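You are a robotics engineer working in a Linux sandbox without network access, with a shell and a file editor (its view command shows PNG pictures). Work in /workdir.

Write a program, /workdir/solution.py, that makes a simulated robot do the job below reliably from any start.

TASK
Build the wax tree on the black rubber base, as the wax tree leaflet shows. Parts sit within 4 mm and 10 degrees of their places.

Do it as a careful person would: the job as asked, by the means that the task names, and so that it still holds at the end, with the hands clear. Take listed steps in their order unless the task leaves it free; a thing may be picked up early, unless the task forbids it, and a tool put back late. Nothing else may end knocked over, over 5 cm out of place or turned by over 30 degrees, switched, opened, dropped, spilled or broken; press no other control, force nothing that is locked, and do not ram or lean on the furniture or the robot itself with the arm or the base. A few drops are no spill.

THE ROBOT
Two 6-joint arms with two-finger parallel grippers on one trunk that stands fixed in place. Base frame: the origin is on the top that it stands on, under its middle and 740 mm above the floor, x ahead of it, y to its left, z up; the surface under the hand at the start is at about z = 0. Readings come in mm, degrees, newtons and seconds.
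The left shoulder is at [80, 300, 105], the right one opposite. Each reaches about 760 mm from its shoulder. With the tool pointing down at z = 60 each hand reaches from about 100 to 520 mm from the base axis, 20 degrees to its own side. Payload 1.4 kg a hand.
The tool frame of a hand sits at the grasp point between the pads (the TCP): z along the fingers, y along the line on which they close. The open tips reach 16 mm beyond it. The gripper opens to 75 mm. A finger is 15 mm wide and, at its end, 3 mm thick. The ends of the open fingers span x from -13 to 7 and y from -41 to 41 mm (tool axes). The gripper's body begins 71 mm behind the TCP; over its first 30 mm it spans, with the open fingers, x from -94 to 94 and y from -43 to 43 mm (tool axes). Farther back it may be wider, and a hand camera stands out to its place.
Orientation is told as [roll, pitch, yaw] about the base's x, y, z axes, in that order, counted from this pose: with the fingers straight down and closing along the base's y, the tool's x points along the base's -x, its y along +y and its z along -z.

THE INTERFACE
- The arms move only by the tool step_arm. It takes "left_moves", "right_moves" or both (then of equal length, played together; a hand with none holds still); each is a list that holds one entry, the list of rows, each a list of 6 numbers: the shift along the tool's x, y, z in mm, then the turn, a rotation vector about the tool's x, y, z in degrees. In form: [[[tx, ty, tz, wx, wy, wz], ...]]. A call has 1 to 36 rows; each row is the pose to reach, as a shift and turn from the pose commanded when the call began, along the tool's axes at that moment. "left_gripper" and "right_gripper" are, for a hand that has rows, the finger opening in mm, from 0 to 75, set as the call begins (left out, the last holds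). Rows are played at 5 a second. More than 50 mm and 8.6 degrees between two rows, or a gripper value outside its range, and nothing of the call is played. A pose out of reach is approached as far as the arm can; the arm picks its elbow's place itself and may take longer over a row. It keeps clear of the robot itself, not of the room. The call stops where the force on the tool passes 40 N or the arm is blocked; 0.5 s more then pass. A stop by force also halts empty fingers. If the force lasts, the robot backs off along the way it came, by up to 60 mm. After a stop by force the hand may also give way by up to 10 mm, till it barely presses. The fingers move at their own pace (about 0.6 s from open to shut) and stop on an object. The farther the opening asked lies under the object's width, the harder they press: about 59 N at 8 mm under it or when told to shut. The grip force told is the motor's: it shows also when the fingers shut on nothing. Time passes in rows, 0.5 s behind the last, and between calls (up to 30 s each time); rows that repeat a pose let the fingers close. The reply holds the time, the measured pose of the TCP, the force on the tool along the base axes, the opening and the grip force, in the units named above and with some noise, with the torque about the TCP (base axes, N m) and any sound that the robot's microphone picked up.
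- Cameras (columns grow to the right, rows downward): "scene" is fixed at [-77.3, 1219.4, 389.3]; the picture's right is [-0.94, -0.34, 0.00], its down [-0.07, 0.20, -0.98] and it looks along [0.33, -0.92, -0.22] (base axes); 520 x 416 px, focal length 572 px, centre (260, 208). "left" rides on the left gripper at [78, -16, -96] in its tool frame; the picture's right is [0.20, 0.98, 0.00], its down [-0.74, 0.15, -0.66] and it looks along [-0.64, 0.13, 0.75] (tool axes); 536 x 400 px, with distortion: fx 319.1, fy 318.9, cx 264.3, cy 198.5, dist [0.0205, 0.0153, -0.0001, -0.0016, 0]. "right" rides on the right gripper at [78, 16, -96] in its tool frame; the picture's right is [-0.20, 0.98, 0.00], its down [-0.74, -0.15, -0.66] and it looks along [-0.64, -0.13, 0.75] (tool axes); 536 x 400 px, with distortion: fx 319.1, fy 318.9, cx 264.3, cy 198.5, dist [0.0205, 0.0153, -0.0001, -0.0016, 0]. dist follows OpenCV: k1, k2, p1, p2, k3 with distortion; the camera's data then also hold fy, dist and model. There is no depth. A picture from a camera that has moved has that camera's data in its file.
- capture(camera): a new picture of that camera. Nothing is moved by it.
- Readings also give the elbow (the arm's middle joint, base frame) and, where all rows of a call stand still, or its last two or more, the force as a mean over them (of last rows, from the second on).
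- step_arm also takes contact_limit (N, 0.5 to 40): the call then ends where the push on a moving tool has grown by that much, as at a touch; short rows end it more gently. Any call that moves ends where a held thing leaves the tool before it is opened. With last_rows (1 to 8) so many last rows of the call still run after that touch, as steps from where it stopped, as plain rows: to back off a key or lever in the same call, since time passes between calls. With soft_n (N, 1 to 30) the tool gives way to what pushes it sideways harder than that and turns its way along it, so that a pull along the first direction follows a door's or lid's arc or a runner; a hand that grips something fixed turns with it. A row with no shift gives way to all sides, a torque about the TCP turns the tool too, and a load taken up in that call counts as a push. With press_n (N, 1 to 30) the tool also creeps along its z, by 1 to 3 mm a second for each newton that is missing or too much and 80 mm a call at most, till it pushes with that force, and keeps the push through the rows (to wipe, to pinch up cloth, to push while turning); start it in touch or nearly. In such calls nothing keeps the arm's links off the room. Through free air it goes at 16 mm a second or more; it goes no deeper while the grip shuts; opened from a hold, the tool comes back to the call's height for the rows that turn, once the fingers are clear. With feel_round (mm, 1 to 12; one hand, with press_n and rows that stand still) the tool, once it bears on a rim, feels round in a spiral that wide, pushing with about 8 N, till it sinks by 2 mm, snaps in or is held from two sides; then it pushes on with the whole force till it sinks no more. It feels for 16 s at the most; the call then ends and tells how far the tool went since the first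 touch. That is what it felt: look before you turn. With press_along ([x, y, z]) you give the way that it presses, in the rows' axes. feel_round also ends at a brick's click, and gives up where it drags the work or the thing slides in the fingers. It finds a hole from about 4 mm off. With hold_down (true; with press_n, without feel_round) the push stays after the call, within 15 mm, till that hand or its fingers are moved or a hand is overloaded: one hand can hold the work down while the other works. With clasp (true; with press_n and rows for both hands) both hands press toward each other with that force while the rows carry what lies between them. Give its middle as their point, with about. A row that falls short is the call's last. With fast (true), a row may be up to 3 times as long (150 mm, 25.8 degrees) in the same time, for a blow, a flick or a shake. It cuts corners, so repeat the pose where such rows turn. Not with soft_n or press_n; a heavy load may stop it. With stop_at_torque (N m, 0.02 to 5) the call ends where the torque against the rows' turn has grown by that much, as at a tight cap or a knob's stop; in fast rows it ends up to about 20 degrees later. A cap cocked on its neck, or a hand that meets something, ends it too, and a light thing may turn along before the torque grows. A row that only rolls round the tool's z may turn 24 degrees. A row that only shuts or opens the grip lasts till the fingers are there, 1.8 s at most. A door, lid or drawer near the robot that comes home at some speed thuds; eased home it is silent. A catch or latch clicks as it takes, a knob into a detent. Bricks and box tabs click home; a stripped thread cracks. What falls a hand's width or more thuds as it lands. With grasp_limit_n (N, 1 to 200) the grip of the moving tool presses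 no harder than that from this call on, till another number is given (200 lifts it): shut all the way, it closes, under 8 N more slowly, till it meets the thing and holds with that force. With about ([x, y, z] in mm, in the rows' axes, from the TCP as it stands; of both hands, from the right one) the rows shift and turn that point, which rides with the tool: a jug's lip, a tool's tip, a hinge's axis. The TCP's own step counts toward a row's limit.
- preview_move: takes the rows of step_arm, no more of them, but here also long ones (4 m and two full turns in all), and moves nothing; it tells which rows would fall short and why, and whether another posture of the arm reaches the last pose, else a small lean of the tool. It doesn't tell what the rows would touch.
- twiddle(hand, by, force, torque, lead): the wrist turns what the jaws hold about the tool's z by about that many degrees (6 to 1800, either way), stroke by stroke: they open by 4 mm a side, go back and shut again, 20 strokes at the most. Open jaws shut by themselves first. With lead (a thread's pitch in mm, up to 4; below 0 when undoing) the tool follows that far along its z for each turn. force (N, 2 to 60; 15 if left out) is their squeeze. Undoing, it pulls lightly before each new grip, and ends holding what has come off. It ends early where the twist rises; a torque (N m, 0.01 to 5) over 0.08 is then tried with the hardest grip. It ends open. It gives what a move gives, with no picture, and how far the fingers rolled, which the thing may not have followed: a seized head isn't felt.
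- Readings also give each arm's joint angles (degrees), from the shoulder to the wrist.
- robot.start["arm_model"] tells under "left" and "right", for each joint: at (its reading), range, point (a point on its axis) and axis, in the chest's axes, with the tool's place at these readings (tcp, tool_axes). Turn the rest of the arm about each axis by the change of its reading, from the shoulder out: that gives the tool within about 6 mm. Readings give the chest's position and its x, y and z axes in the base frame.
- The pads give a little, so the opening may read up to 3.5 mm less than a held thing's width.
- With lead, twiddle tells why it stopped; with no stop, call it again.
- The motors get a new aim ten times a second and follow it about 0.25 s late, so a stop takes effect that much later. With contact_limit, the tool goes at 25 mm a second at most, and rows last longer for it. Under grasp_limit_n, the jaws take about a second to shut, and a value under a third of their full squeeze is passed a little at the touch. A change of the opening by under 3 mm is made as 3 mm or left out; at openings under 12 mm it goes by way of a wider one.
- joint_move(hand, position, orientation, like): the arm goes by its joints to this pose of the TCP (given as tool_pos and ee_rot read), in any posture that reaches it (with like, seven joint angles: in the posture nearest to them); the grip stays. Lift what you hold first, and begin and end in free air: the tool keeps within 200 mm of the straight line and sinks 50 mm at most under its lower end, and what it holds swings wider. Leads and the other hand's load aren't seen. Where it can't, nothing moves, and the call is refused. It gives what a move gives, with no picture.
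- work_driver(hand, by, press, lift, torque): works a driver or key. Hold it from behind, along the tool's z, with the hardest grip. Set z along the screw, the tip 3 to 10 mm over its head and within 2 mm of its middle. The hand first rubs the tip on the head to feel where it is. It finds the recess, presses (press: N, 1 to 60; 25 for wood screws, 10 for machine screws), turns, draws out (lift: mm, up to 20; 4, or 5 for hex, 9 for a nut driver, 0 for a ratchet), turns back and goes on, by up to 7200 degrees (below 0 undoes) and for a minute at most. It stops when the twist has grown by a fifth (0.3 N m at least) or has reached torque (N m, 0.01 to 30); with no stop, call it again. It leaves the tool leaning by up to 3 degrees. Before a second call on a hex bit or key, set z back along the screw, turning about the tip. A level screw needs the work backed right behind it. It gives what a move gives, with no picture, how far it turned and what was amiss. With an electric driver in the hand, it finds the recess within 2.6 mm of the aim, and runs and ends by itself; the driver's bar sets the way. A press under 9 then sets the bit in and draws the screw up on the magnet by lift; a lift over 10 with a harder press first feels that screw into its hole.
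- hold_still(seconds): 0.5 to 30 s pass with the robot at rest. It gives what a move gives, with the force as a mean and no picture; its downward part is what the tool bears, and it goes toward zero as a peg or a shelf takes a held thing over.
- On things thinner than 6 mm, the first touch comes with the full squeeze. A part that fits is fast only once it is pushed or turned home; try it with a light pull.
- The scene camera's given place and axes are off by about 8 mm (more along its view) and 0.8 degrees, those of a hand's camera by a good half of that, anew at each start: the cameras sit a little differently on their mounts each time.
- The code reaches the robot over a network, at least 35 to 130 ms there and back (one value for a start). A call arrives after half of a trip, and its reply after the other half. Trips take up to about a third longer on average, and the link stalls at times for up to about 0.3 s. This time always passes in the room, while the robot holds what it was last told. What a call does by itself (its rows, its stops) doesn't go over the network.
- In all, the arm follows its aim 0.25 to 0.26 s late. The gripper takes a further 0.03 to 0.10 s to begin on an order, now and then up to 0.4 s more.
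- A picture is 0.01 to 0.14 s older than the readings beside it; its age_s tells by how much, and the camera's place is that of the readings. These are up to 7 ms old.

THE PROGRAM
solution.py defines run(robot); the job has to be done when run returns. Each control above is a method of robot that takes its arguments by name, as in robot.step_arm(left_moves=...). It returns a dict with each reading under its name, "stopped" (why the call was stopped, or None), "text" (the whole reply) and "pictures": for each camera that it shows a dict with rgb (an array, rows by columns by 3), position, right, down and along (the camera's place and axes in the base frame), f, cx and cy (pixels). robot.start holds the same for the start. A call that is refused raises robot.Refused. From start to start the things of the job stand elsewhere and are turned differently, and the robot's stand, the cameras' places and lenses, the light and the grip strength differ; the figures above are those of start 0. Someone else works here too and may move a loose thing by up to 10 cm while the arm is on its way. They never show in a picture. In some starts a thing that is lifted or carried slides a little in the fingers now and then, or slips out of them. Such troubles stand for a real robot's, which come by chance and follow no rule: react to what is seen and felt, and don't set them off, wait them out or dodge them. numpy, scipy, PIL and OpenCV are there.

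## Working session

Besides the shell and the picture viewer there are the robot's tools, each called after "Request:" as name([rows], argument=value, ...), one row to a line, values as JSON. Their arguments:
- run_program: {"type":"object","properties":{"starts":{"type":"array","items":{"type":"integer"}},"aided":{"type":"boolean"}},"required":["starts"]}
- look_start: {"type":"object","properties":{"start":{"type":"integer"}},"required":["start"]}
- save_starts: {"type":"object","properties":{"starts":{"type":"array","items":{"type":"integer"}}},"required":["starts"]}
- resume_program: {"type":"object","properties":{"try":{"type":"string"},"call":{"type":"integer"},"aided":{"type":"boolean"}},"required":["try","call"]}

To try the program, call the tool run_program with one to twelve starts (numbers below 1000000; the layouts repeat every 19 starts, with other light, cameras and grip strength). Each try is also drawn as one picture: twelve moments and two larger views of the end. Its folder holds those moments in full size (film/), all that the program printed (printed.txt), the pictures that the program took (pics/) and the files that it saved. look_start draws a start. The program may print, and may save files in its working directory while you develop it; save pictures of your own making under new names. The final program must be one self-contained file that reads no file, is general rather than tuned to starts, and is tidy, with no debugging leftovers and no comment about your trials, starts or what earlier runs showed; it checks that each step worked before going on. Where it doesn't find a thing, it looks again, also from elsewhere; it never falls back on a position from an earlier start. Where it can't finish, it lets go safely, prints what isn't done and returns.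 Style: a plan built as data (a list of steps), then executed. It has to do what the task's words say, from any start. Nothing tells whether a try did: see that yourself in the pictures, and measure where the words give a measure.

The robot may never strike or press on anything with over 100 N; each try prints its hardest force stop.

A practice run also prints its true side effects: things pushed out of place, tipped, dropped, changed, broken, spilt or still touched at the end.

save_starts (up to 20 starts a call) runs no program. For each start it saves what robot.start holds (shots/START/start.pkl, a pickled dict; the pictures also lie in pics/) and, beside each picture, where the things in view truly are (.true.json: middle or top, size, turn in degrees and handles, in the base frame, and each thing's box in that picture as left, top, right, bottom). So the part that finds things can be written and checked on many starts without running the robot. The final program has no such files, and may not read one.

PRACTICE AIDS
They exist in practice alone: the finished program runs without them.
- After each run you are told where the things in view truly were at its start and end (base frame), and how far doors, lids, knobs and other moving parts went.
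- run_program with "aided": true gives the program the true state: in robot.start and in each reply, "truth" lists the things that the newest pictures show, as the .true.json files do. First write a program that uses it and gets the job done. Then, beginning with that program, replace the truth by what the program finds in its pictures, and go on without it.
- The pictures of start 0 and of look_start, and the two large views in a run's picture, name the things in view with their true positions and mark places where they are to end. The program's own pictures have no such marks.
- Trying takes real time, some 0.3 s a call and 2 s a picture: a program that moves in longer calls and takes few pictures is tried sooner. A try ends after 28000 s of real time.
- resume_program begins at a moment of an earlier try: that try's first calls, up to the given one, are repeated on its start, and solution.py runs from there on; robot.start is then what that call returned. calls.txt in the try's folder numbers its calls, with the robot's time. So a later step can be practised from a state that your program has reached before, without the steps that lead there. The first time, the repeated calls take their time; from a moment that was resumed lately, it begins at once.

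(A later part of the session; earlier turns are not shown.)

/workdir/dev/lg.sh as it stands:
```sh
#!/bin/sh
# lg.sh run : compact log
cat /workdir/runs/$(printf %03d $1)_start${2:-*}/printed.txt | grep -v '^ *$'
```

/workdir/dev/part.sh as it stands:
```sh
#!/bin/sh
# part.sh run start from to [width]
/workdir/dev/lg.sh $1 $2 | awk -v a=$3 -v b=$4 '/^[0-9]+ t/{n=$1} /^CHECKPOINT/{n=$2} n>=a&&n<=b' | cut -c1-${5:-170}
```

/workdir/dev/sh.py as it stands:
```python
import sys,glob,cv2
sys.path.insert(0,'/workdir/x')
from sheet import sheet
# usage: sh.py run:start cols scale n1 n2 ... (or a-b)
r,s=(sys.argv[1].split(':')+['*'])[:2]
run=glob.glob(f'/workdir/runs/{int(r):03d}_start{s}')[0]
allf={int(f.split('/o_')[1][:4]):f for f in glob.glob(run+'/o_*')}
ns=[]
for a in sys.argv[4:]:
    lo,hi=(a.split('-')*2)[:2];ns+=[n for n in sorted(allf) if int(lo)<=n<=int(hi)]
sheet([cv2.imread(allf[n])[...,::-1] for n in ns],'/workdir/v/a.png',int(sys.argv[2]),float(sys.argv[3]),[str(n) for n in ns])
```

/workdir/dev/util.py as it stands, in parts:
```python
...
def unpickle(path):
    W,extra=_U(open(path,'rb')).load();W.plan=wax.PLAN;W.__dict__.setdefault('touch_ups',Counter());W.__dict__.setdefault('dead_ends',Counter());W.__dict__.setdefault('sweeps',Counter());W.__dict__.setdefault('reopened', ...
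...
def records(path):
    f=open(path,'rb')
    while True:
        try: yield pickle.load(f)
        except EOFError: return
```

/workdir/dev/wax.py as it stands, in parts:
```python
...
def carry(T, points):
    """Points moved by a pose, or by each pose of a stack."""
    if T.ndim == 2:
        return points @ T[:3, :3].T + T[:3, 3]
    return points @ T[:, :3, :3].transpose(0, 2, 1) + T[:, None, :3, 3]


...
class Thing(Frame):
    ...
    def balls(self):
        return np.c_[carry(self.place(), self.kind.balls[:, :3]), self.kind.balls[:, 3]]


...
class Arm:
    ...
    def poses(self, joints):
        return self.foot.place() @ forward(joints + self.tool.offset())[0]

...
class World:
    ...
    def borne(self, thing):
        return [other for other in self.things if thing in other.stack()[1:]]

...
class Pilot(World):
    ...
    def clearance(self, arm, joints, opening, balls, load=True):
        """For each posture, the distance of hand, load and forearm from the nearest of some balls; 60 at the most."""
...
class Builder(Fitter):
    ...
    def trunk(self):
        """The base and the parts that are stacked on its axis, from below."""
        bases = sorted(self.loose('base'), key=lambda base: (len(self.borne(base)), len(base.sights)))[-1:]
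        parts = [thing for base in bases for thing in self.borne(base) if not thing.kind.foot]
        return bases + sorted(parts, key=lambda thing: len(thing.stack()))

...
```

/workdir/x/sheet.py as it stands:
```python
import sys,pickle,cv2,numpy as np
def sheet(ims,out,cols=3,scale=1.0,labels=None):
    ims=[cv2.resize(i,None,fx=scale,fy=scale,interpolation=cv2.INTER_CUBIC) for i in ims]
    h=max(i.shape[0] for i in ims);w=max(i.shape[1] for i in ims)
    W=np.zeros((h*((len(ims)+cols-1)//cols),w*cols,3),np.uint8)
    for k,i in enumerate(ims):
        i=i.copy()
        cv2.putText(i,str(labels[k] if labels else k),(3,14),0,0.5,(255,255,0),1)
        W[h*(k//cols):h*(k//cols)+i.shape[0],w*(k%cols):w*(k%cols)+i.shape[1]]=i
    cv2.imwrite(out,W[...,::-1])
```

```bash
cd /workdir/dev; sh part.sh 59 120 896 915 170 | grep -v -E 'error|nudge|in seat|stops so'; grep -E '^TREE|^CHECK|SWEEP|DROP|^PICK' ../runs/059_start120/printed.txt | awk '/^CHECK/{n=$2;next}{print n" "$0}' | sed -E 's/TREE.*\| cr/cr/' | awk '$1>880' | cut -c1-140;  grep -E '^TREE|^CHECK|SWEEP|DROP' ../runs/059_start121/printed.txt | awk '/^CHECK/{n=$2;next}{print n" "$0}' | sed -E 's/TREE.*\| ri/ri/; s/\| wh.*//' | uniq -f1 | cut -c1-100
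```

```text
897 t1240.1 look l wh0.78/27/4 wh0.95/44/2 1.00/31/26 dr1.00/31/4 dr0.97/34/7 dr0.94/32/2 dr0.84/31/23 ri1.00/31/1
      glide left [ 15.   7. 108.  73. -11. 110.] err [-0.01  0.21 -0.18  0.27  0.01 -0.05] [314. 378.  70.] F [ 0.7  0.5 -0.4]
899 t1242.1 look l wh0.97/38/2 dr1.00/41/1 dr0.88/43/11 dr1.00/37/15 dr1.00/38/3 ri1.00/33/3
      glide left [ 15.   9. 113.  67. -11. 110.] err [ 0.1   0.03 -0.1   0.27  0.02  0.05] [314. 379.  41.] F [ 0.4  0.2 -0.1]
901 t1243.9 look l dr0.92/48/3 dr0.94/50/11 ba1.00/34/4 dr1.00/46/15 dr0.98/46/2
903 t1245.7 look l dr0.74/50/7 dr0.90/52/12 ba1.00/38/1 dr1.00/47/12 dr0.96/47/1
      grip (0,) 5.2 29.2
905 t1248.4 look l dr0.90/52/7 dr1.00/47/10 dr0.98/47/2
   !! 906 ['left hand out of reach, approached as far as the arm can: row 5 (row 5: joint 6 at its end (1 is at the shoulder); short by 3.0 mm and 2.0 degrees)', "left jo
      glide left [ 21.   5. 118.  64. -19. 121.] err [-3.12  1.85 -1.75  0.75  3.59 -4.39] [313. 380.  38.] F [-0.9  0.8  1.1]
Trying again: the left arm does not reach its goal.
      grip (0,) 5.2 29.2
      glide left [ 18.   4. 108.  75. -15. 117.] err [-0.06  0.07  0.17 -0.12  0.01 -0.1 ] [312. 380.  82.] F [ 0.3 -0.1  0.4]
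911 t1254.9 look l dr*1.00/34/0~5 ba1.00/45/2 dr0.93/40/4 dr1.00/37/6 dr0.97/36/3
913 t1256.0 look r 
CHECKPOINT 913
TREE bu -0/0 | wh -1/0 | ri +3/0 +2/1 +0/0 +0/7 -3/1 | wh -0/0 | cr -0/0 +0/5 -0/0 -1/7 +5/1 | wh -0/0 | dr +4/2(b1.5 h-0.4)
      glide left [-19.  -8.  74.  83.  12. -40.] err [ 0.11 -0.06  0.19  0.14 -0.12  0.14] [315. 220. 289.] F [-0.4  0.1  0.8]
      glide left [-19.   7.  74.  83.  12. -40.] err [ 0.05  0.27  0.61 -0.55 -0.19  0.27] [356. 206. 215.] F [-0.5  0.4 -0.2]
 DROPS [0, 16, 11, 1]
891 cr -0/0 +0/5 -0/0 -1/7 +4/1 | wh +0/0 | dr +4/2(b1.6 h-0.4)
891 PICK 891 left drop(308.9,378.5,5.1 y83 l12.1 e10 m0) width 6 tilt 20
913 cr -0/0 +0/5 -0/0 -1/7 +5/1 | wh -0/0 | dr +4/2(b1.5 h-0.4)
940 cr -0/0 +0/6 -0/0 -0/7 +5/1 | wh -1/0 | dr +2/1 +1/1
940 PICK 940 left drop(403.1,371.8,5.0 y86 l0.3 e10 m0) width 6 tilt 15
940    !! DROP 957 drop [362.06 300.45 155.2 ]
968 cr -0/0 +0/6 -0/0 -0/7 +5/1 | wh -0/0 | dr +2/1 +1/1
968    !! SWEEP 968 drop(369.3,308.5,3.7 y68 l91.9 e2 m0) (-18, 'left', array([412., 293.,  17.]), array([341., 335.,  17.]), 20) 0.8 s
982 cr -0/0 +0/6 -0/0 -0/7 +5/1 | wh -0/0 | dr +2/1 +1/1
982 PICK 982 left drop(308.8,338.7,4.2 y74 l92.2 e2 m0) width 17.93758494263983 tilt 113
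1007 cr -0/0 +0/6 -0/0 -0/7 +5/1 | wh -0/0 | dr +2/1 +1/1
1007 PICK 1007 left drop(266.7,487.3,4.2 y-106 l91.1 e5 m0) width 17 tilt 68
1048 cr -0/0 +0/6 -0/0 -0/7 +5/0 | wh -0/0 | dr -0/0 +0/1 -1/0
1048 PICK 1048 left drop(266.4,380.5,5.1 y105 l10.7 e12 m0) width 6 tilt 20
1096 cr -0/0 +1/0 -0/0 +1/1 -20/8 | wh +1/0 | dr -3/6 +3/1 +7/6 -1/7
1096 PICK 1096 left drop(219.6,384.3,5.0 y86 l0.3 e11 m0) width 6 tilt 25
1147 cr -0/0 +1/0 -3/2 +1/1 -20/8 | wh -0/0 | dr -1/7 +1/1 +7/3(b1.7 h0.0) +6/8 -3/7
1147 PICK 1147 left drop(350.2,269.4,133.0 y-2 l2.4 e14 m0) width 6 tilt 40
1157 cr -0/0 +1/0 -3/2 +1/1 -20/8 | wh -1/0 | dr -1/7 +1/1 +9/3(b2.1 h0.0) +6/8 -3/7
1157 PICK 1157 left drop(350.1,269.2,133.1 y-0 l2.9 e14 m0) width 6 tilt 10
1168 cr -0/0 +1/0 -3/1 +1/1 -20/8 | wh +0/0 | dr -1/7 +1/1 +9/4(b2.6 h0.0) +6/8 -3/7
1168 PICK 1168 left drop(350.0,269.6,133.1 y1 l3.8 e14 m0) width 6 tilt 40
1178 cr -0/0 +1/0 -3/1 +1/1 -20/8 | wh -0/0 | dr -1/7 +1/1 +10/4(b2.6 h0.0) +6/8 -3/7
1178 PICK 1178 left drop(349.9,269.6,133.1 y1 l3.9 e14 m0) width 6 tilt 40
1215 cr -0/0 +3/6 -4/2 +1/1 -22/6 | wh +1/0 | dr +11/8 -3/7 +3/1 +6/0 -13/8
1215 PICK 1215 left drop(324.8,214.8,132.9 y122 l7.8 e18 m0) width 6 tilt 41
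1240 cr -0/0 +2/6 -1/1 +1/1 -22/7 | wh +1/0 | dr +13/6 -2/7 +0/1 +6/1 -1/6
1240 PICK 1240 left drop(360.4,209.3,133.2 y-140 l6.2 e20 m0) width 6 tilt 34
1268 cr -1/0 +3/0 -1/1 +1/1 -23/7 | wh +0/0 | dr -0/1 -3/7 +0/0 +6/0 +1/1
1268 cr -1/0 +3/0 -1/1 +1/1 -23/7 | wh +0/0 | dr -0/1 -3/7 +0/0 +6/0 +1/1
1268 PICK 1268 left star(330.4,475.2,12.1 y126 l101.5 e6 m0) width 30 tilt 87
1284 cr -1/0 +3/0 -1/1 +1/1 -23/7 | wh +0/0 | dr -0/1 -3/7 +0/0 +6/0 +1/1
1284 PICK 1284 left star(331.5,470.8,12.1 y106 l100.9 e7 m0) width 33.5899065328648 tilt 101
1304 cr -1/0 +3/0 -1/1 +1/1 -23/7 | wh +0/0 | dr -0/1 -3/7 +0/0 +6/0 +1/1
1304 PICK 1304 left star(176.2,479.5,12.1 y-105 l100.7 e8 m0) width 30 tilt 73
1353 cr -1/0 +2/0 -1/1 +1/1 -23/7 | wh +1/0 | dr -0/1 -3/7 +0/0 +6/0 +1/1 | st +1/1
 DROPS [11, 18, 6, 9]
34 TREE 
73 TREE bu -0/0
114 TREE bu -0/0 
158 ri -2/1
205 ri -3/0 +1/1
247 ri -2/0 +1/1 +0/1
284 ri -2/0 +0/0 +1/0 -0/2
284    !! DROP 301 ring [274.76  36.25 130.63]
325 ri -2/0 +27/7 +1/0 -0/2
403 ri -2/0 +4/7 +27/7 +1/0 +0/1
428 ri -4/4 +6/7 +0/6 +1/0 -2/6
437 ri -4/5 +6/7 +0/6 +1/0 -1/6
479 ri -3/5 +6/7 -0/6 +1/0 -1/6 
520 ri -3/6 +7/7 +1/6 +1/0 -1/6 
520    !! DROP 537 crescent [272.56  -2.54 116.47]
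555 ri -3/6 +7/7 +0/7 +1/0 -0/7 
575 ri -3/6 +6/7 +0/7 +1/0 -0/7 
624 ri -2/6 +5/6 +0/7 +1/0 -1/7 
666 ri -2/6 +6/7 +1/7 +1/0 -1/8 
666    !! DROP 684 crescent [272.32 -23.8  113.03]
722 ri -2/6 +6/7 +1/7 +1/0 -1/8 
785 ri -1/1 +7/7 +4/8 +1/0 -2/8 
819 ri -1/1 +8/8 +5/7 +3/3 -3/8 
847 ri -1/0 +7/9 +5/8 +2/1 -3/7 
888 ri -1/0 +7/9 +5/8 +2/1 -4/7 
910 ri -1/0 +6/8 +5/8 +2/1 -4/7 
933 ri -1/0 +9/8 +5/8 +2/1 -4/8 
952 ri -1/0 +10/7 +5/8 +2/1 -4/8 
1162    !! DROP 1178 drop [314.79 122.89 179.68]
1188 ri -1/0 +10/7 +5/8 +2/1 -4/8 
1211 ri -1/0 +11/8 +5/8 +2/1 -4/8 
1444    !! SWEEP 1444 drop(180.3,-451.2,0.4 y-25 l86.1 e10 m0) (-34, 'right', array([ 188., -456.,  
1456 ri -1/0 +11/8 +5/8 +2/1 -4/8 
```

```bash
cd /workdir/dev; sh part.sh 59 120 1058 1097 175 | grep -v -E 'error|stops so|joints allow'; OMP_NUM_THREADS=1 python3 judge.py 59 2>&1 | cut -c1-250 | tail -14
```

```text
1058 t1469.1 look l dr0.78/51/2 dr1.00/24/1 st0.94/64/1
      grip (0,) 5.2 28.8
1060 t1471.8 look l dr1.00/47/2 st0.95/62/0
      glide left [ 17.  -8. 131.  56.  19. -88.] err [ 0.25  0.05 -0.09  0.02 -0.13  0.21] [267. 378.  39.] F [-0.2 -1.2 -0.8]
      glide left [ 17. -11. 120.  69.  19. -88.] err [ 0.02  0.08  0.03 -0.36 -0.06 -0.1 ] [269. 379.  93.] F [-0.1 -0.6 -0.6]
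1063 t1476.7 look l dr*1.00/29/5 dr1.00/36/4 st0.98/60/4
in hand [ 0.75  0.25 -0.36  0.25 -3.4   1.48]
      glide right [ 43. -28. 110.  84.   0.   0.] err [-0.16  0.2  -0.2  -0.28  0.29 -0.3 ] [ 160. -217.  189.] F [0.5 1.6 1. ]
      glide right [ -0. -43. 110.  84.   0.   0.] err [ 0.31 -0.04 -0.67  0.89  0.42  0.1 ] [ 157. -300.  217.] F [ 0.6 -0.6  1.9]
      glide right [ -0. -28. 110.  84.   0.   0.] err [ 0.2   0.19  1.35 -0.01 -0.68  0.44] [ 185. -305.  186.] F [ 0.   0.7 -1. ]
      glide left [ 37. -11. 120.  69.  19. -88.] err [ 0.06  0.25 -0.29 -0.38  0.29  0.64] [231. 446.  93.] F [ 0.1  1.  -0.5]
      glide left [ -9.   3.  72.  83. -17.  73.] err [ 0.15 -0.01 -0.18  0.5  -0.34  0.22] [372. 247. 254.] F [-0.9  0.8  0.2]
      glide left [ -9.   7.  74.  84. -17.  73.] err [ 0.12 -0.11  0.07 -0.43  0.27  0.22] [377. 248. 217.] F [ 0.2  0.6 -0.4]
1072 t1501.3 look l wh0.97/137/13 wh1.00/36/4 0.97/38/620 dr*0.97/38/11 1.00/41/213 1.00/41/28 dr1.00/41/8 0.98/41/204 dr0.98/41/21 1.00/26/69 dr1.00/26/11 cr0.87/30/4 cr1.00/
      in seat [-1.93  5.48 45.6   6.32 -4.85  1.  ] sd [0.81 0.2  0.94] on [345.75 236.53 129.72   0.07   0.15  62.97]
      glide right [  0. -43. 109.  85.   0.   0.] err [-0.28 -0.14 -0.35  0.21  0.38 -0.72] [ 156. -301.  219.] F [ 0.8 -1.5  0.5]
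      glide right [ 42. -28. 110.  84.   0.  -0.] err [ 0.18  0.12  1.02  0.07 -0.9   0.82] [ 159. -220.  185.] F [-0.6 -0.1 -1.2]
      glide right [ 65.   3.  82.  46. -27.  21.] err [ 0.07 -0.36  0.65 -0.11  0.28 -0.28] [293.  35. 247.] F [-1.8 -0.1 -1. ]
1076 t1510.7 look l wh0.99/136/5 wh1.00/40/2 dr*1.00/37/1 dr1.00/40/1 dr0.98/42/1 dr1.00/27/1 cr0.90/31/2 cr0.94/17/2 cr0.96/23/2 ri0.88/25/1
      in seat [-1.73  5.54 45.5   6.25 -4.84  1.13] sd [0.7  0.16 0.81] on [345.72 236.51 129.73   0.1    0.09  63.07]
1077 t1510.7 look r wh1.00/86/6 dr1.00/30/3 dr1.00/29/6 le1.00/32/5 dr0.96/27/3 cr0.97/30/4 dr*1.00/23/1 cr1.00/19/2 1.00/15/162 cr1.00/15/11
      in seat [-1.57  5.63 45.31  6.09 -4.63  1.21] sd [0.22 0.12 0.22] on [345.69 236.31 129.75   0.08   0.07  63.18]
      glide left [-11.  11.  77.  83. -14.  73.] err [-0.1  -0.38  0.4  -0.37  0.11 -0.31] [374. 243. 187.] F [0.3 0.  0.2]
1079 t1512.9 look l wh0.99/170/6 wh0.97/60/1 dr*0.97/37/1 dr1.00/48/2 dr0.98/47/0 dr0.97/30/5 cr1.00/50/5 0.95/43/1538 0.95/43/129 cr0.95/43/33 cr0.86/43/4 cr0.86/22/3 cr1.00/
      in seat [-0.15 -1.04 15.22  1.52 -0.62  0.51] sd [0.24 0.08 0.26] on [345.68 236.35 129.76   0.09   0.03  63.31]
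1080 t1512.9 look r wh0.98/85/3 dr1.00/31/1 dr0.96/27/3 le1.00/31/2 dr0.96/26/1 cr0.96/25/1 dr*1.00/20/2 cr1.00/18/1 cr0.88/17/3
      in seat [ 0.14 -0.99 14.91  1.48 -0.56  0.54] sd [0.19 0.08 0.2 ] on [345.68 236.3  129.77   0.06   0.04  63.38]
      nudge [0.   0.56 0.   0.   0.13 0.  ] got [-0.09  1.06  0.03  0.03  0.14  0.  ]
1082 t1514.3 look l wh0.98/177/5 wh0.99/74/1 dr1.00/50/2 dr*1.00/30/1 dr1.00/48/0 dr1.00/32/4 cr0.98/59/3 cr0.98/44/1 cr0.97/40/4 cr0.86/22/3 cr1.00/21/1 ri1.00/27/6 ri0.84/25
      in seat [ 0.15 -0.07  8.74  0.38 -0.1   0.66] sd [0.23 0.08 0.25] on [345.65 236.22 129.78   0.07   0.02  63.44]
1083 t1514.3 look r wh0.98/84/2 dr1.00/31/1 dr1.00/22/1 le1.00/31/1 dr0.96/26/1 cr0.96/24/1 dr*1.00/13/0 cr1.00/20/1 cr0.94/17/3
      in seat [ 0.16 -0.07  8.75  0.39 -0.1   0.61] sd [0.22 0.08 0.24] on [345.65 236.19 129.79   0.04   0.03  63.48]
      nudge [ 0.   -0.62  0.    0.    0.    0.  ] got [ 0.14 -0.69  0.    0.01 -0.06 -0.02]
1085 t1516.3 look l wh0.96/175/5 wh1.00/65/1 dr*1.00/34/1 dr0.98/48/4 dr0.98/47/1 dr1.00/32/4 cr1.00/51/1 cr1.00/45/1 cr0.87/38/4 cr1.00/19/2 cr1.00/18/0 ri0.96/28/4 ri0.90/20
      in seat [-0.07 -0.51 12.52  1.   -0.43  0.75] sd [0.24 0.07 0.27] on [345.64 236.18 129.79   0.05   0.02  63.54]
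1086 t1516.3 look r wh0.99/87/2 dr1.00/31/1 dr1.00/26/2 le1.00/31/1 dr0.96/27/1 cr0.96/25/1 dr*1.00/19/1 cr1.00/19/1 cr0.94/17/3
      in seat [-0.   -0.5  12.47  1.   -0.42  0.75] sd [0.18 0.07 0.19] on [345.64 236.18 129.8    0.03   0.03  63.57]
      nudge [0.   1.47 0.   0.   0.   0.  ] got [ 0.06  1.42  0.12 -0.1   0.02  0.02]
      SINK 7.7 [ 0.06  1.42  0.12 -0.1   0.02  0.02] F [-0.3 -0.3  0.2]
1088 t1518.3 look l wh0.97/181/0 wh0.96/78/0 0.95/42/471 0.95/42/62 dr0.95/42/18 dr*1.00/25/0 dr1.00/49/13 dr1.00/33/7 cr1.00/67/1 cr0.98/43/1 cr0.92/38/3 cr1.00/20/3 cr1.00/2
      in seat [ 0.43  0.35  4.33 -0.7  -0.03  1.06] sd [0.5  0.14 0.31] on [345.62 236.25 129.88  -0.29  -0.18  63.39]
1089 t1518.3 look r wh0.99/84/2 dr0.90/31/7 dr1.00/19/4 le1.00/31/1 dr1.00/26/3 cr0.92/25/1 dr*0.88/8/0 cr1.00/20/1 cr0.94/18/2
      in seat [ 0.37  0.35  4.38 -0.64 -0.02  1.09] sd [0.39 0.13 0.44] on [345.62 235.97 129.82  -0.29  -0.15  63.25]
      grip (np.float64(8.3),) 8.4 0.0
      grip (np.float64(17.0),) 17.2 0.1
1092 t1520.9 look l wh0.96/179/1 wh0.96/79/0 dr0.98/42/4 dr0.86/43/6 dr1.00/49/4 cr1.00/65/1 cr0.98/44/0 cr0.92/37/3 cr1.00/20/2 cr1.00/20/0 ri0.96/24/4 ri1.00/27/3
      in seat [-0.09  1.21 -0.99  0.74  0.64  6.62] sd [0.64 0.21 1.25] on [346.03 236.36 129.89  -0.26  -0.2   63.45]
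1093 t1520.9 look r wh1.00/85/2 wh0.86/21/2 dr0.97/31/2 dr1.00/18/3 le1.00/31/1 dr1.00/26/1 cr0.96/24/1 cr1.00/21/0 cr0.94/16/2
      in seat [ 0.03  1.16 -1.1   0.6   0.68  6.57] sd [0.55 0.2  1.22] on [345.79 236.17 129.74  -0.19  -0.16  63.38]
      glide left [-11.   7.  73.  85. -14.  72.] err [-0.01  0.    0.18  0.14  0.01  0.01] [374. 244. 223.] F [-1.4 -0.1 -2. ]
1095 t1523.6 look l wh0.99/124/0 dr0.97/33/1 dr0.81/31/21 dr1.00/41/3 dr1.00/28/5 cr0.97/32/1 cr1.00/14/0 cr0.90/20/2 ri0.85/20/3
      in seat [ 0.43  1.   -1.39  0.97  0.73  3.47] sd [0.48 0.18 0.96] on [345.51 236.36 129.76   0.13  -0.06  63.44]
1096 t1523.6 look r wh1.00/86/2 dr1.00/31/3 dr1.00/16/1 le1.00/31/1 dr1.00/26/1 cr0.96/24/1 dr1.00/17/3 cr1.00/19/0 cr0.94/18/2
      in seat [ 0.13  0.91 -0.47  1.2  -0.06  3.46] sd [0.39 0.17 0.24] on [345.64 236.04 129.8   -0.05  -0.05  63.43]
CHECKPOINT 1096
TREE bu -0/0 | wh +1/0 | ri +3/0 +1/2 +0/0 -0/7 -3/1 | wh +1/0 | cr -0/0 +1/0 -0/0 +1/1 -20/8 | wh +1/0 | dr -3/6 +3/1 +7/6 -1/7
choose cost 9  0.0 s
PICK 1096 left drop(219.6,384.3,5.0 y86 l0.3 e11 m0) width 6 tilt 25
      glide right [ 43. -27. 111.  84.  -1.   1.] err [ 0.13 -0.18 -0.26 -0.12 -0.47  0.47] [ 161. -220.  187.] F [-0.2  1.   0.9]
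      glide right [  0. -43. 109.  85.   1.  -1.] err [ 0.28 -0.02 -0.49  0.13  0.51 -0.67] [ 157. -300.  221.] F [-0.1  1.6  0.8]
      glide right [ -0. -28. 110.  84.   0.   0.] err [-0.04  0.14  0.78  0.08 -0.24  0.32] [ 186. -304.  189.] F [-1.2  0.3 -1.6]
      glide left [  3. -14.  82.  85.   4.   4.] err [ 0.07  0.13 -0.06 -0.53 -0.09  0.  ] [280. 329. 271.] F [ 0.2  0.3 -0.4]
      glide left [ 17. -28. 129.  66.  23. -64.] err [ 0.15  0.02  0.03 -0.27 -0.05  0.23] [220. 380. 103.] F [-0.2  0.7  0.2]
059_start110 ri +0/0 +0/0 +4/0 -2/1
059_start111 wh2 -1/0 | wh3 +0/0 | ri +2/0 +1/0 +0/0 -1/0 +3/0 | cr -1/7 +1/0 +5/7 +0/0 +4/8 | dr -1/0
059_start112 wh2 -1/0 | wh3 -1/0 | ri +5/0 -4/8 -4/8 +5/8 -4/8 | cr -15/0 +4/0 -4/8 +9/0 -4/8 | dr -1/7 +3/7
059_start113 wh2 +15/0 | wh3 +0/0 | ri +3/0 +5/0 -4/8 -4/8 -4/8 | cr -5/0 +6/7 +4/8 +5/7 | dr +0/0 -6/5
059_start114 wh2 -2/0 | wh3 +0/0 | ri -1/7 +1/0 +1/0 +0/0 +5/0 | cr -2/0 +1/0 -1/0 +1/0 +2/0 | dr -3/0 +3/0 +3/8 -5/8 -3/0
059_start115 ri -2/7 +0/7 +8/4 -1/8 +5/8
059_start116 wh2 +0/0 | wh3 +2/0 | ri +5/8 +5/8 -4/8 +5/0 -13/8 | cr -2/0 +1/8 +1/0 -4/8 -1/0 | dr -1/7 +1/0
059_start117 wh2 +3/0 | wh3 -1/0 | st +1/0 | ri -4/8 +5/8 +0/8 -3/8 +15/8 | cr +1/7 +4/8 -4/8 -5/8 +4/8 | dr +1/1 +1/1 -2/7 +0/7
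059_start118 wh2 -1/0 | wh3 +1/0 | ri +5/8 -4/8 -3/8 +5/8 | cr +13/0 +17/0 -13/0 +10/0 -1/0 | dr 
059_start119 wh2 -2/0 | wh3 +0/0 | ri -1/0 -2/0 +0/7 +1/0 -3/0 | cr -2/0 +1/0 +1/8 +2/0 | dr +1/0
059_start120 wh2 +1/0 | wh3 +0/0 | ri +1/0 +3/8 -4/0 -5/8 +4/8 | cr -1/0 +2/0 -2/0 +1/0 +13/8 | dr +1/2 +0/7 -4/8 +1/3 +5/0
059_start121 wh2 -1/0 | wh3 +0/0 | ri +4/8 +1/0 -5/8 -2/0 +13/8 | cr +0/0 +4/8 +4/8 +0/0 -2/0 | dr -5/8 +1/0 -2/0
```

```bash
cd /workdir/dev; cat > t16.py <<'EOF'
from util import *
W,_=unpickle('/workdir/runs/059_start120/ck_1048.pkl')
a=W.arms[0]
tr=W.trunk();balls=np.vstack([t.balls() for t in W.borne(tr[0])])
for e in records('/workdir/runs/059_start120/moves.pkl'):
    if 1048<=e['n']<=1078:
        arm=W.arms[e['side']=='right']
        way=np.vstack([e['q0'],e['rows']])
        c=W.clearance(arm,way,6 if e['held'] else 30,balls,False)
        tip=carry(arm.poses(way),np.array([[-8,0,24.]]))[:,0]
        d=(cdist(tip,balls[:,:3])-balls[:,3]).min(1)
        print(e['n'],e['side'],e['tag'],len(way),'clear %.0f tip %.0f'%(c.min(),d.min()))
EOF
OMP_NUM_THREADS=1 python3 t16.py; sh part.sh 59 120 1036 1058 200 | grep -v -E 'error|stops so|joints allow|in seat'
```

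```text
1048 left glide 6 clear 31 tip 28
1049 left glide 35 clear 39 tip 54
1050 left glide 9 clear 14 tip 141
1052 left glide 7 clear 11 tip 143
1054 left glide 6 clear 7 tip 144
1056 left nudge 6 clear 8 tip 148
1058 left grip 3 clear 8 tip 150
1060 left glide 10 clear -12 tip 148
1061 left glide 10 clear -11 tip 144
1064 right glide 20 clear 60 tip 89
1065 right glide 14 clear 60 tip 447
1066 right glide 7 clear 60 tip 527
1067 left glide 9 clear -4 tip 144
1068 left glide 47 clear 29 tip 42
1070 left glide 6 clear 19 tip 26
1072 right glide 8 clear 60 tip 528
1073 right glide 13 clear 60 tip 445
1074 right glide 16 clear 60 tip 172
1077 left glide 7 clear 12 tip 17
1037 t1444.4 look l wh0.96/137/2 wh0.94/48/1 dr*0.98/62/2 cr0.87/53/6 dr0.95/44/4 cr1.00/27/2 cr1.00/83/4 dr0.97/36/1 cr0.90/45/4 cr0.96/25/3
1038 t1444.4 look r wh0.98/96/0 wh0.97/60/0 dr0.96/28/3 dr0.95/40/2 cr0.94/31/2 cr0.94/35/3 dr*0.95/21/1 cr0.91/23/3
      nudge [0.   1.79 0.   0.   0.   0.  ] got [-0.11  2.07  0.09  0.    0.07  0.01]
      SINK 7.0 [-0.11  2.07  0.09  0.    0.07  0.01] F [ 0.8 -0.4  0.1]
1040 t1446.6 look l wh0.94/132/0 wh0.86/97/2 dr*0.92/48/1 cr0.90/58/5 dr0.95/44/3 cr0.85/47/4 cr1.00/83/6 dr0.92/36/0 cr0.92/44/9 cr0.95/21/2
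1041 t1446.6 look r wh0.98/90/1 wh0.97/61/1 dr0.96/26/3 dr0.97/40/2 cr0.97/31/3 cr0.94/36/4 dr*0.92/13/1 cr0.96/23/1
      grip (np.float64(19.3),) 21.0 0.1
      grip (np.float64(28.0),) 27.9 0.0
1044 t1449.5 look l wh0.96/149/0 wh0.87/98/4 dr0.89/64/3 cr0.92/59/6 dr0.95/44/3 cr0.91/43/5 cr0.99/85/11 dr0.90/30/1 cr0.86/43/11 cr1.00/20/2
1045 t1449.5 look r wh0.96/94/1 wh0.98/61/2 dr0.90/30/2 dr0.97/40/2 cr0.97/29/2 cr0.94/34/4 dr0.86/14/1 cr0.95/22/2
      glide left [  9. -49. 134.  29. -34.  17.] err [-0.05  0.14 -0.01  0.59 -0.   -0.08] [304. 258. 211.] F [ 0.4 -0.6 -0.1]
1047 t1452.1 look l wh0.96/122/0 dr0.98/64/5 dr0.82/44/3 dr1.00/37/0
1048 t1452.1 look r wh0.99/93/2 wh0.94/63/0 dr0.89/28/3 dr1.00/40/2 cr0.89/28/2 cr0.92/36/4 dr0.90/21/1 cr0.95/21/2
CHECKPOINT 1048
TREE bu -0/0 | wh +1/0 | ri +3/0 +1/3 +0/0 +0/7 -3/1 | wh -1/0 | cr -0/0 +0/6 -0/0 -0/7 +5/0 | wh -0/0 | dr -0/0 +0/1 -1/0
choose cost 11  0.0 s
PICK 1048 left drop(266.4,380.5,5.1 y105 l10.7 e12 m0) width 6 tilt 20
      glide left [  9. -43. 124.  36. -27.  14.] err [-0.08 -0.16  0.4  -0.12 -0.35 -0.02] [313. 273. 237.] F [ 0.1 -1.3 -0.5]
      glide left [ 46. -16. 122.  65.   9. -76.] err [ 0.18  0.11 -0.02 -0.1  -0.17  0.09] [226. 446. 102.] F [-0.1 -0.5 -0.3]
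      glide left [ 26. -16. 122.  65.   9. -76.] err [-0.1  -0.27  0.43  0.21 -0.34 -0.49] [263. 379. 102.] F [-0.3 -0.9  0.3]
1052 t1463.9 look l dr1.00/30/2 dr1.00/32/5 st0.93/58/2
      glide left [ 26. -15. 129.  58.   9. -76.] err [-0.01  0.3  -0.18  0.28 -0.18  0.22] [263. 381.  70.] F [-0.5 -0.1  0.5]
1054 t1465.8 look l dr1.00/40/1 dr0.97/39/3 st0.95/60/4
      glide left [ 26. -14. 134.  51.   9. -76.] err [-0.04 -0.    0.02  0.27 -0.15  0.27] [263. 381.  41.] F [ 0.  -0.2  0.4]
1056 t1467.4 look l dr0.88/50/1 dr1.00/31/2 st0.93/59/1
      nudge [ 0.    0.89  0.    0.    0.33 -2.99] got [ 0.11  1.01 -0.01 -0.01  0.17 -2.91]
1058 t1469.1 look l dr0.78/51/2 dr1.00/24/1 st0.94/64/1
      grip (0,) 5.2 28.8
```

```bash
cd /workdir/dev; sh part.sh 59 118 1305 1358 150 | grep -v -E 'error|stops so|joints allow|in seat|nudge' | grep -E 'PICK|glide left|grip|Trying|choose' | head -40; python3 sh.py 59:118 3 0.5 1311 1315 1319 1353 1355 1762
```

```text
      glide left [ 10.  13. 127.  78.   1.   2.] err [-0.31 -0.23  0.24  0.    0.14 -0.39] [156. 320.  48.] F [ 0.3 -0.3 -1. ]
      glide left [ 10.  17. 130.  71.   1.   1.] err [-0.22 -1.1  -0.28  2.33  0.04 -0.23] [154. 320.  29.] F [ 0.9 -1.2  9.4]
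      grip (0,) 0.0 34.3
      grip (np.float64(29.131166959064558),) 28.9 0.0
Trying again: the fingers did not close on the drop.
      glide left [ 10.   8. 126.  82.   1.   0.] err [ 0.01  0.22 -0.1   0.29  0.02  0.01] [153. 320.  70.] F [ 0.1  1.1 -0.2]
      glide left [ 32.   2. 118.  81.  -0.  -9.] err [-0.03  0.26  0.09 -0.39  0.01  0.06] [188. 370.  88.] F [ 0.1 -0.1 -0.6]
      glide left [ 13.  -5. 109.  80.  -2. -19.] err [-0.01  0.09 -0.21 -0.06 -0.26  0.16] [249. 325. 129.] F [-0.6  1.   0. ]
      glide left [ 3. -4. 95. 82. -7. 48.] err [ 0.06  0.23 -0.22  0.09  0.01 -0.02] [304. 326. 179.] F [-0.2 -0.2  0.5]
      glide left [-19.  -4.  79.  84.  -6.  36.] err [-0.19 -0.14  0.38 -0.31  0.17 -0.14] [322. 220. 253.] F [-0.4  0.2 -0.4]
      glide left [-41.   8.  94.  69.  -4.  24.] err [ 0.12  0.18 -0.26  0.3  -0.02  0.03] [295. 105. 128.] F [ 0.6 -0.3  1. ]
      glide left [-33.  -4.  95.  80.  -4.  24.] err [ 0.09 -0.28  0.33 -0.38  0.02  0.3 ] [270. 172. 178.] F [-0.8  0.4 -0.8]
      glide left [-13. -18. 120.  83.   1.  17.] err [ 0.15  0.02  0.17  0.03 -0.01  0.13] [187. 288. 127.] F [-0.2 -0.2  0.1]
      glide left [ 11. -17. 119.  83.   0.   0.] err [-0.05  0.19 -0.13  0.13 -0.09  0.13] [187. 324. 128.] F [-0.8 -0.1 -0.6]
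      glide left [ 33.  -5. 109.  80.  -2. -19.] err [ 0.09  0.31 -0.2   0.01 -0.05  0.26] [228. 389. 128.] F [0.3 1.5 0.6]
      glide left [ 12.  14.  77.  74. -20.  52.] err [-0.04 -0.07 -0.14 -0.24 -0.01  0.09] [421. 354. 180.] F [ 0.2 -0.8  0.3]
      glide left [-12.  20.  51.  82. -10.  26.] err [-0.02  0.09 -0.63  0.58  0.07  0.09] [441. 214. 259.] F [-1.   0.4  1.3]
      glide left [-35.  39.  51.  80.   0.   0.] err [ 0.02 -0.4   0.74 -0.35 -0.1  -0.01] [411.  59. 127.] F [-2.3  0.2 -0.3]
choose cost 564 relay 1.1 s
PICK 1349 left drop(134.6,304.8,3.5 y131 l90.4 e3 m0) width 17.257339312170814 tilt 57
      glide left [-12.  20.  51.  83. -10.  26.] err [ 0.01 -0.33  1.21 -0.48 -0.02  0.1 ] [441. 215. 256.] F [-1.1  0.6 -2.3]
      glide left [ 33.  -5. 109.  80.  -2. -19.] err [-0.2  -0.01 -0.01  0.22  0.   -0.39] [228. 388. 128.] F [0.7 0.  0.5]
      glide left [ 10.   6. 124.  84.   1.   2.] err [0.23 0.03 0.01 0.55 0.14 0.09] [158. 322.  82.] F [ 0.2 -1.   0. ]
      glide left [ 10.  16. 126.  79.   1.   2.] err [ 0.14 -0.06 -0.08 -0.16  0.16  0.13] [159. 323.  48.] F [ 0.3  0.1 -0.4]
      glide left [ 10.  20. 128.  72.   1.   2.] err [-0.14 -1.06 -0.89  3.58 -0.14  0.24] [155. 320.  33.] F [-0.4 -0.3  0.3]
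Trying again: stopped in row 5 (left hand): the force on the tool passed its limit at 40 N (the readings are from after the stop); the commanded pose 
      glide left [ 10.   7. 125.  85.   1.   2.] err [-0.22 -0.    0.03  0.62 -0.01 -0.1 ] [153. 319.  80.] F [ 0.5 -0.2  0.6]
```

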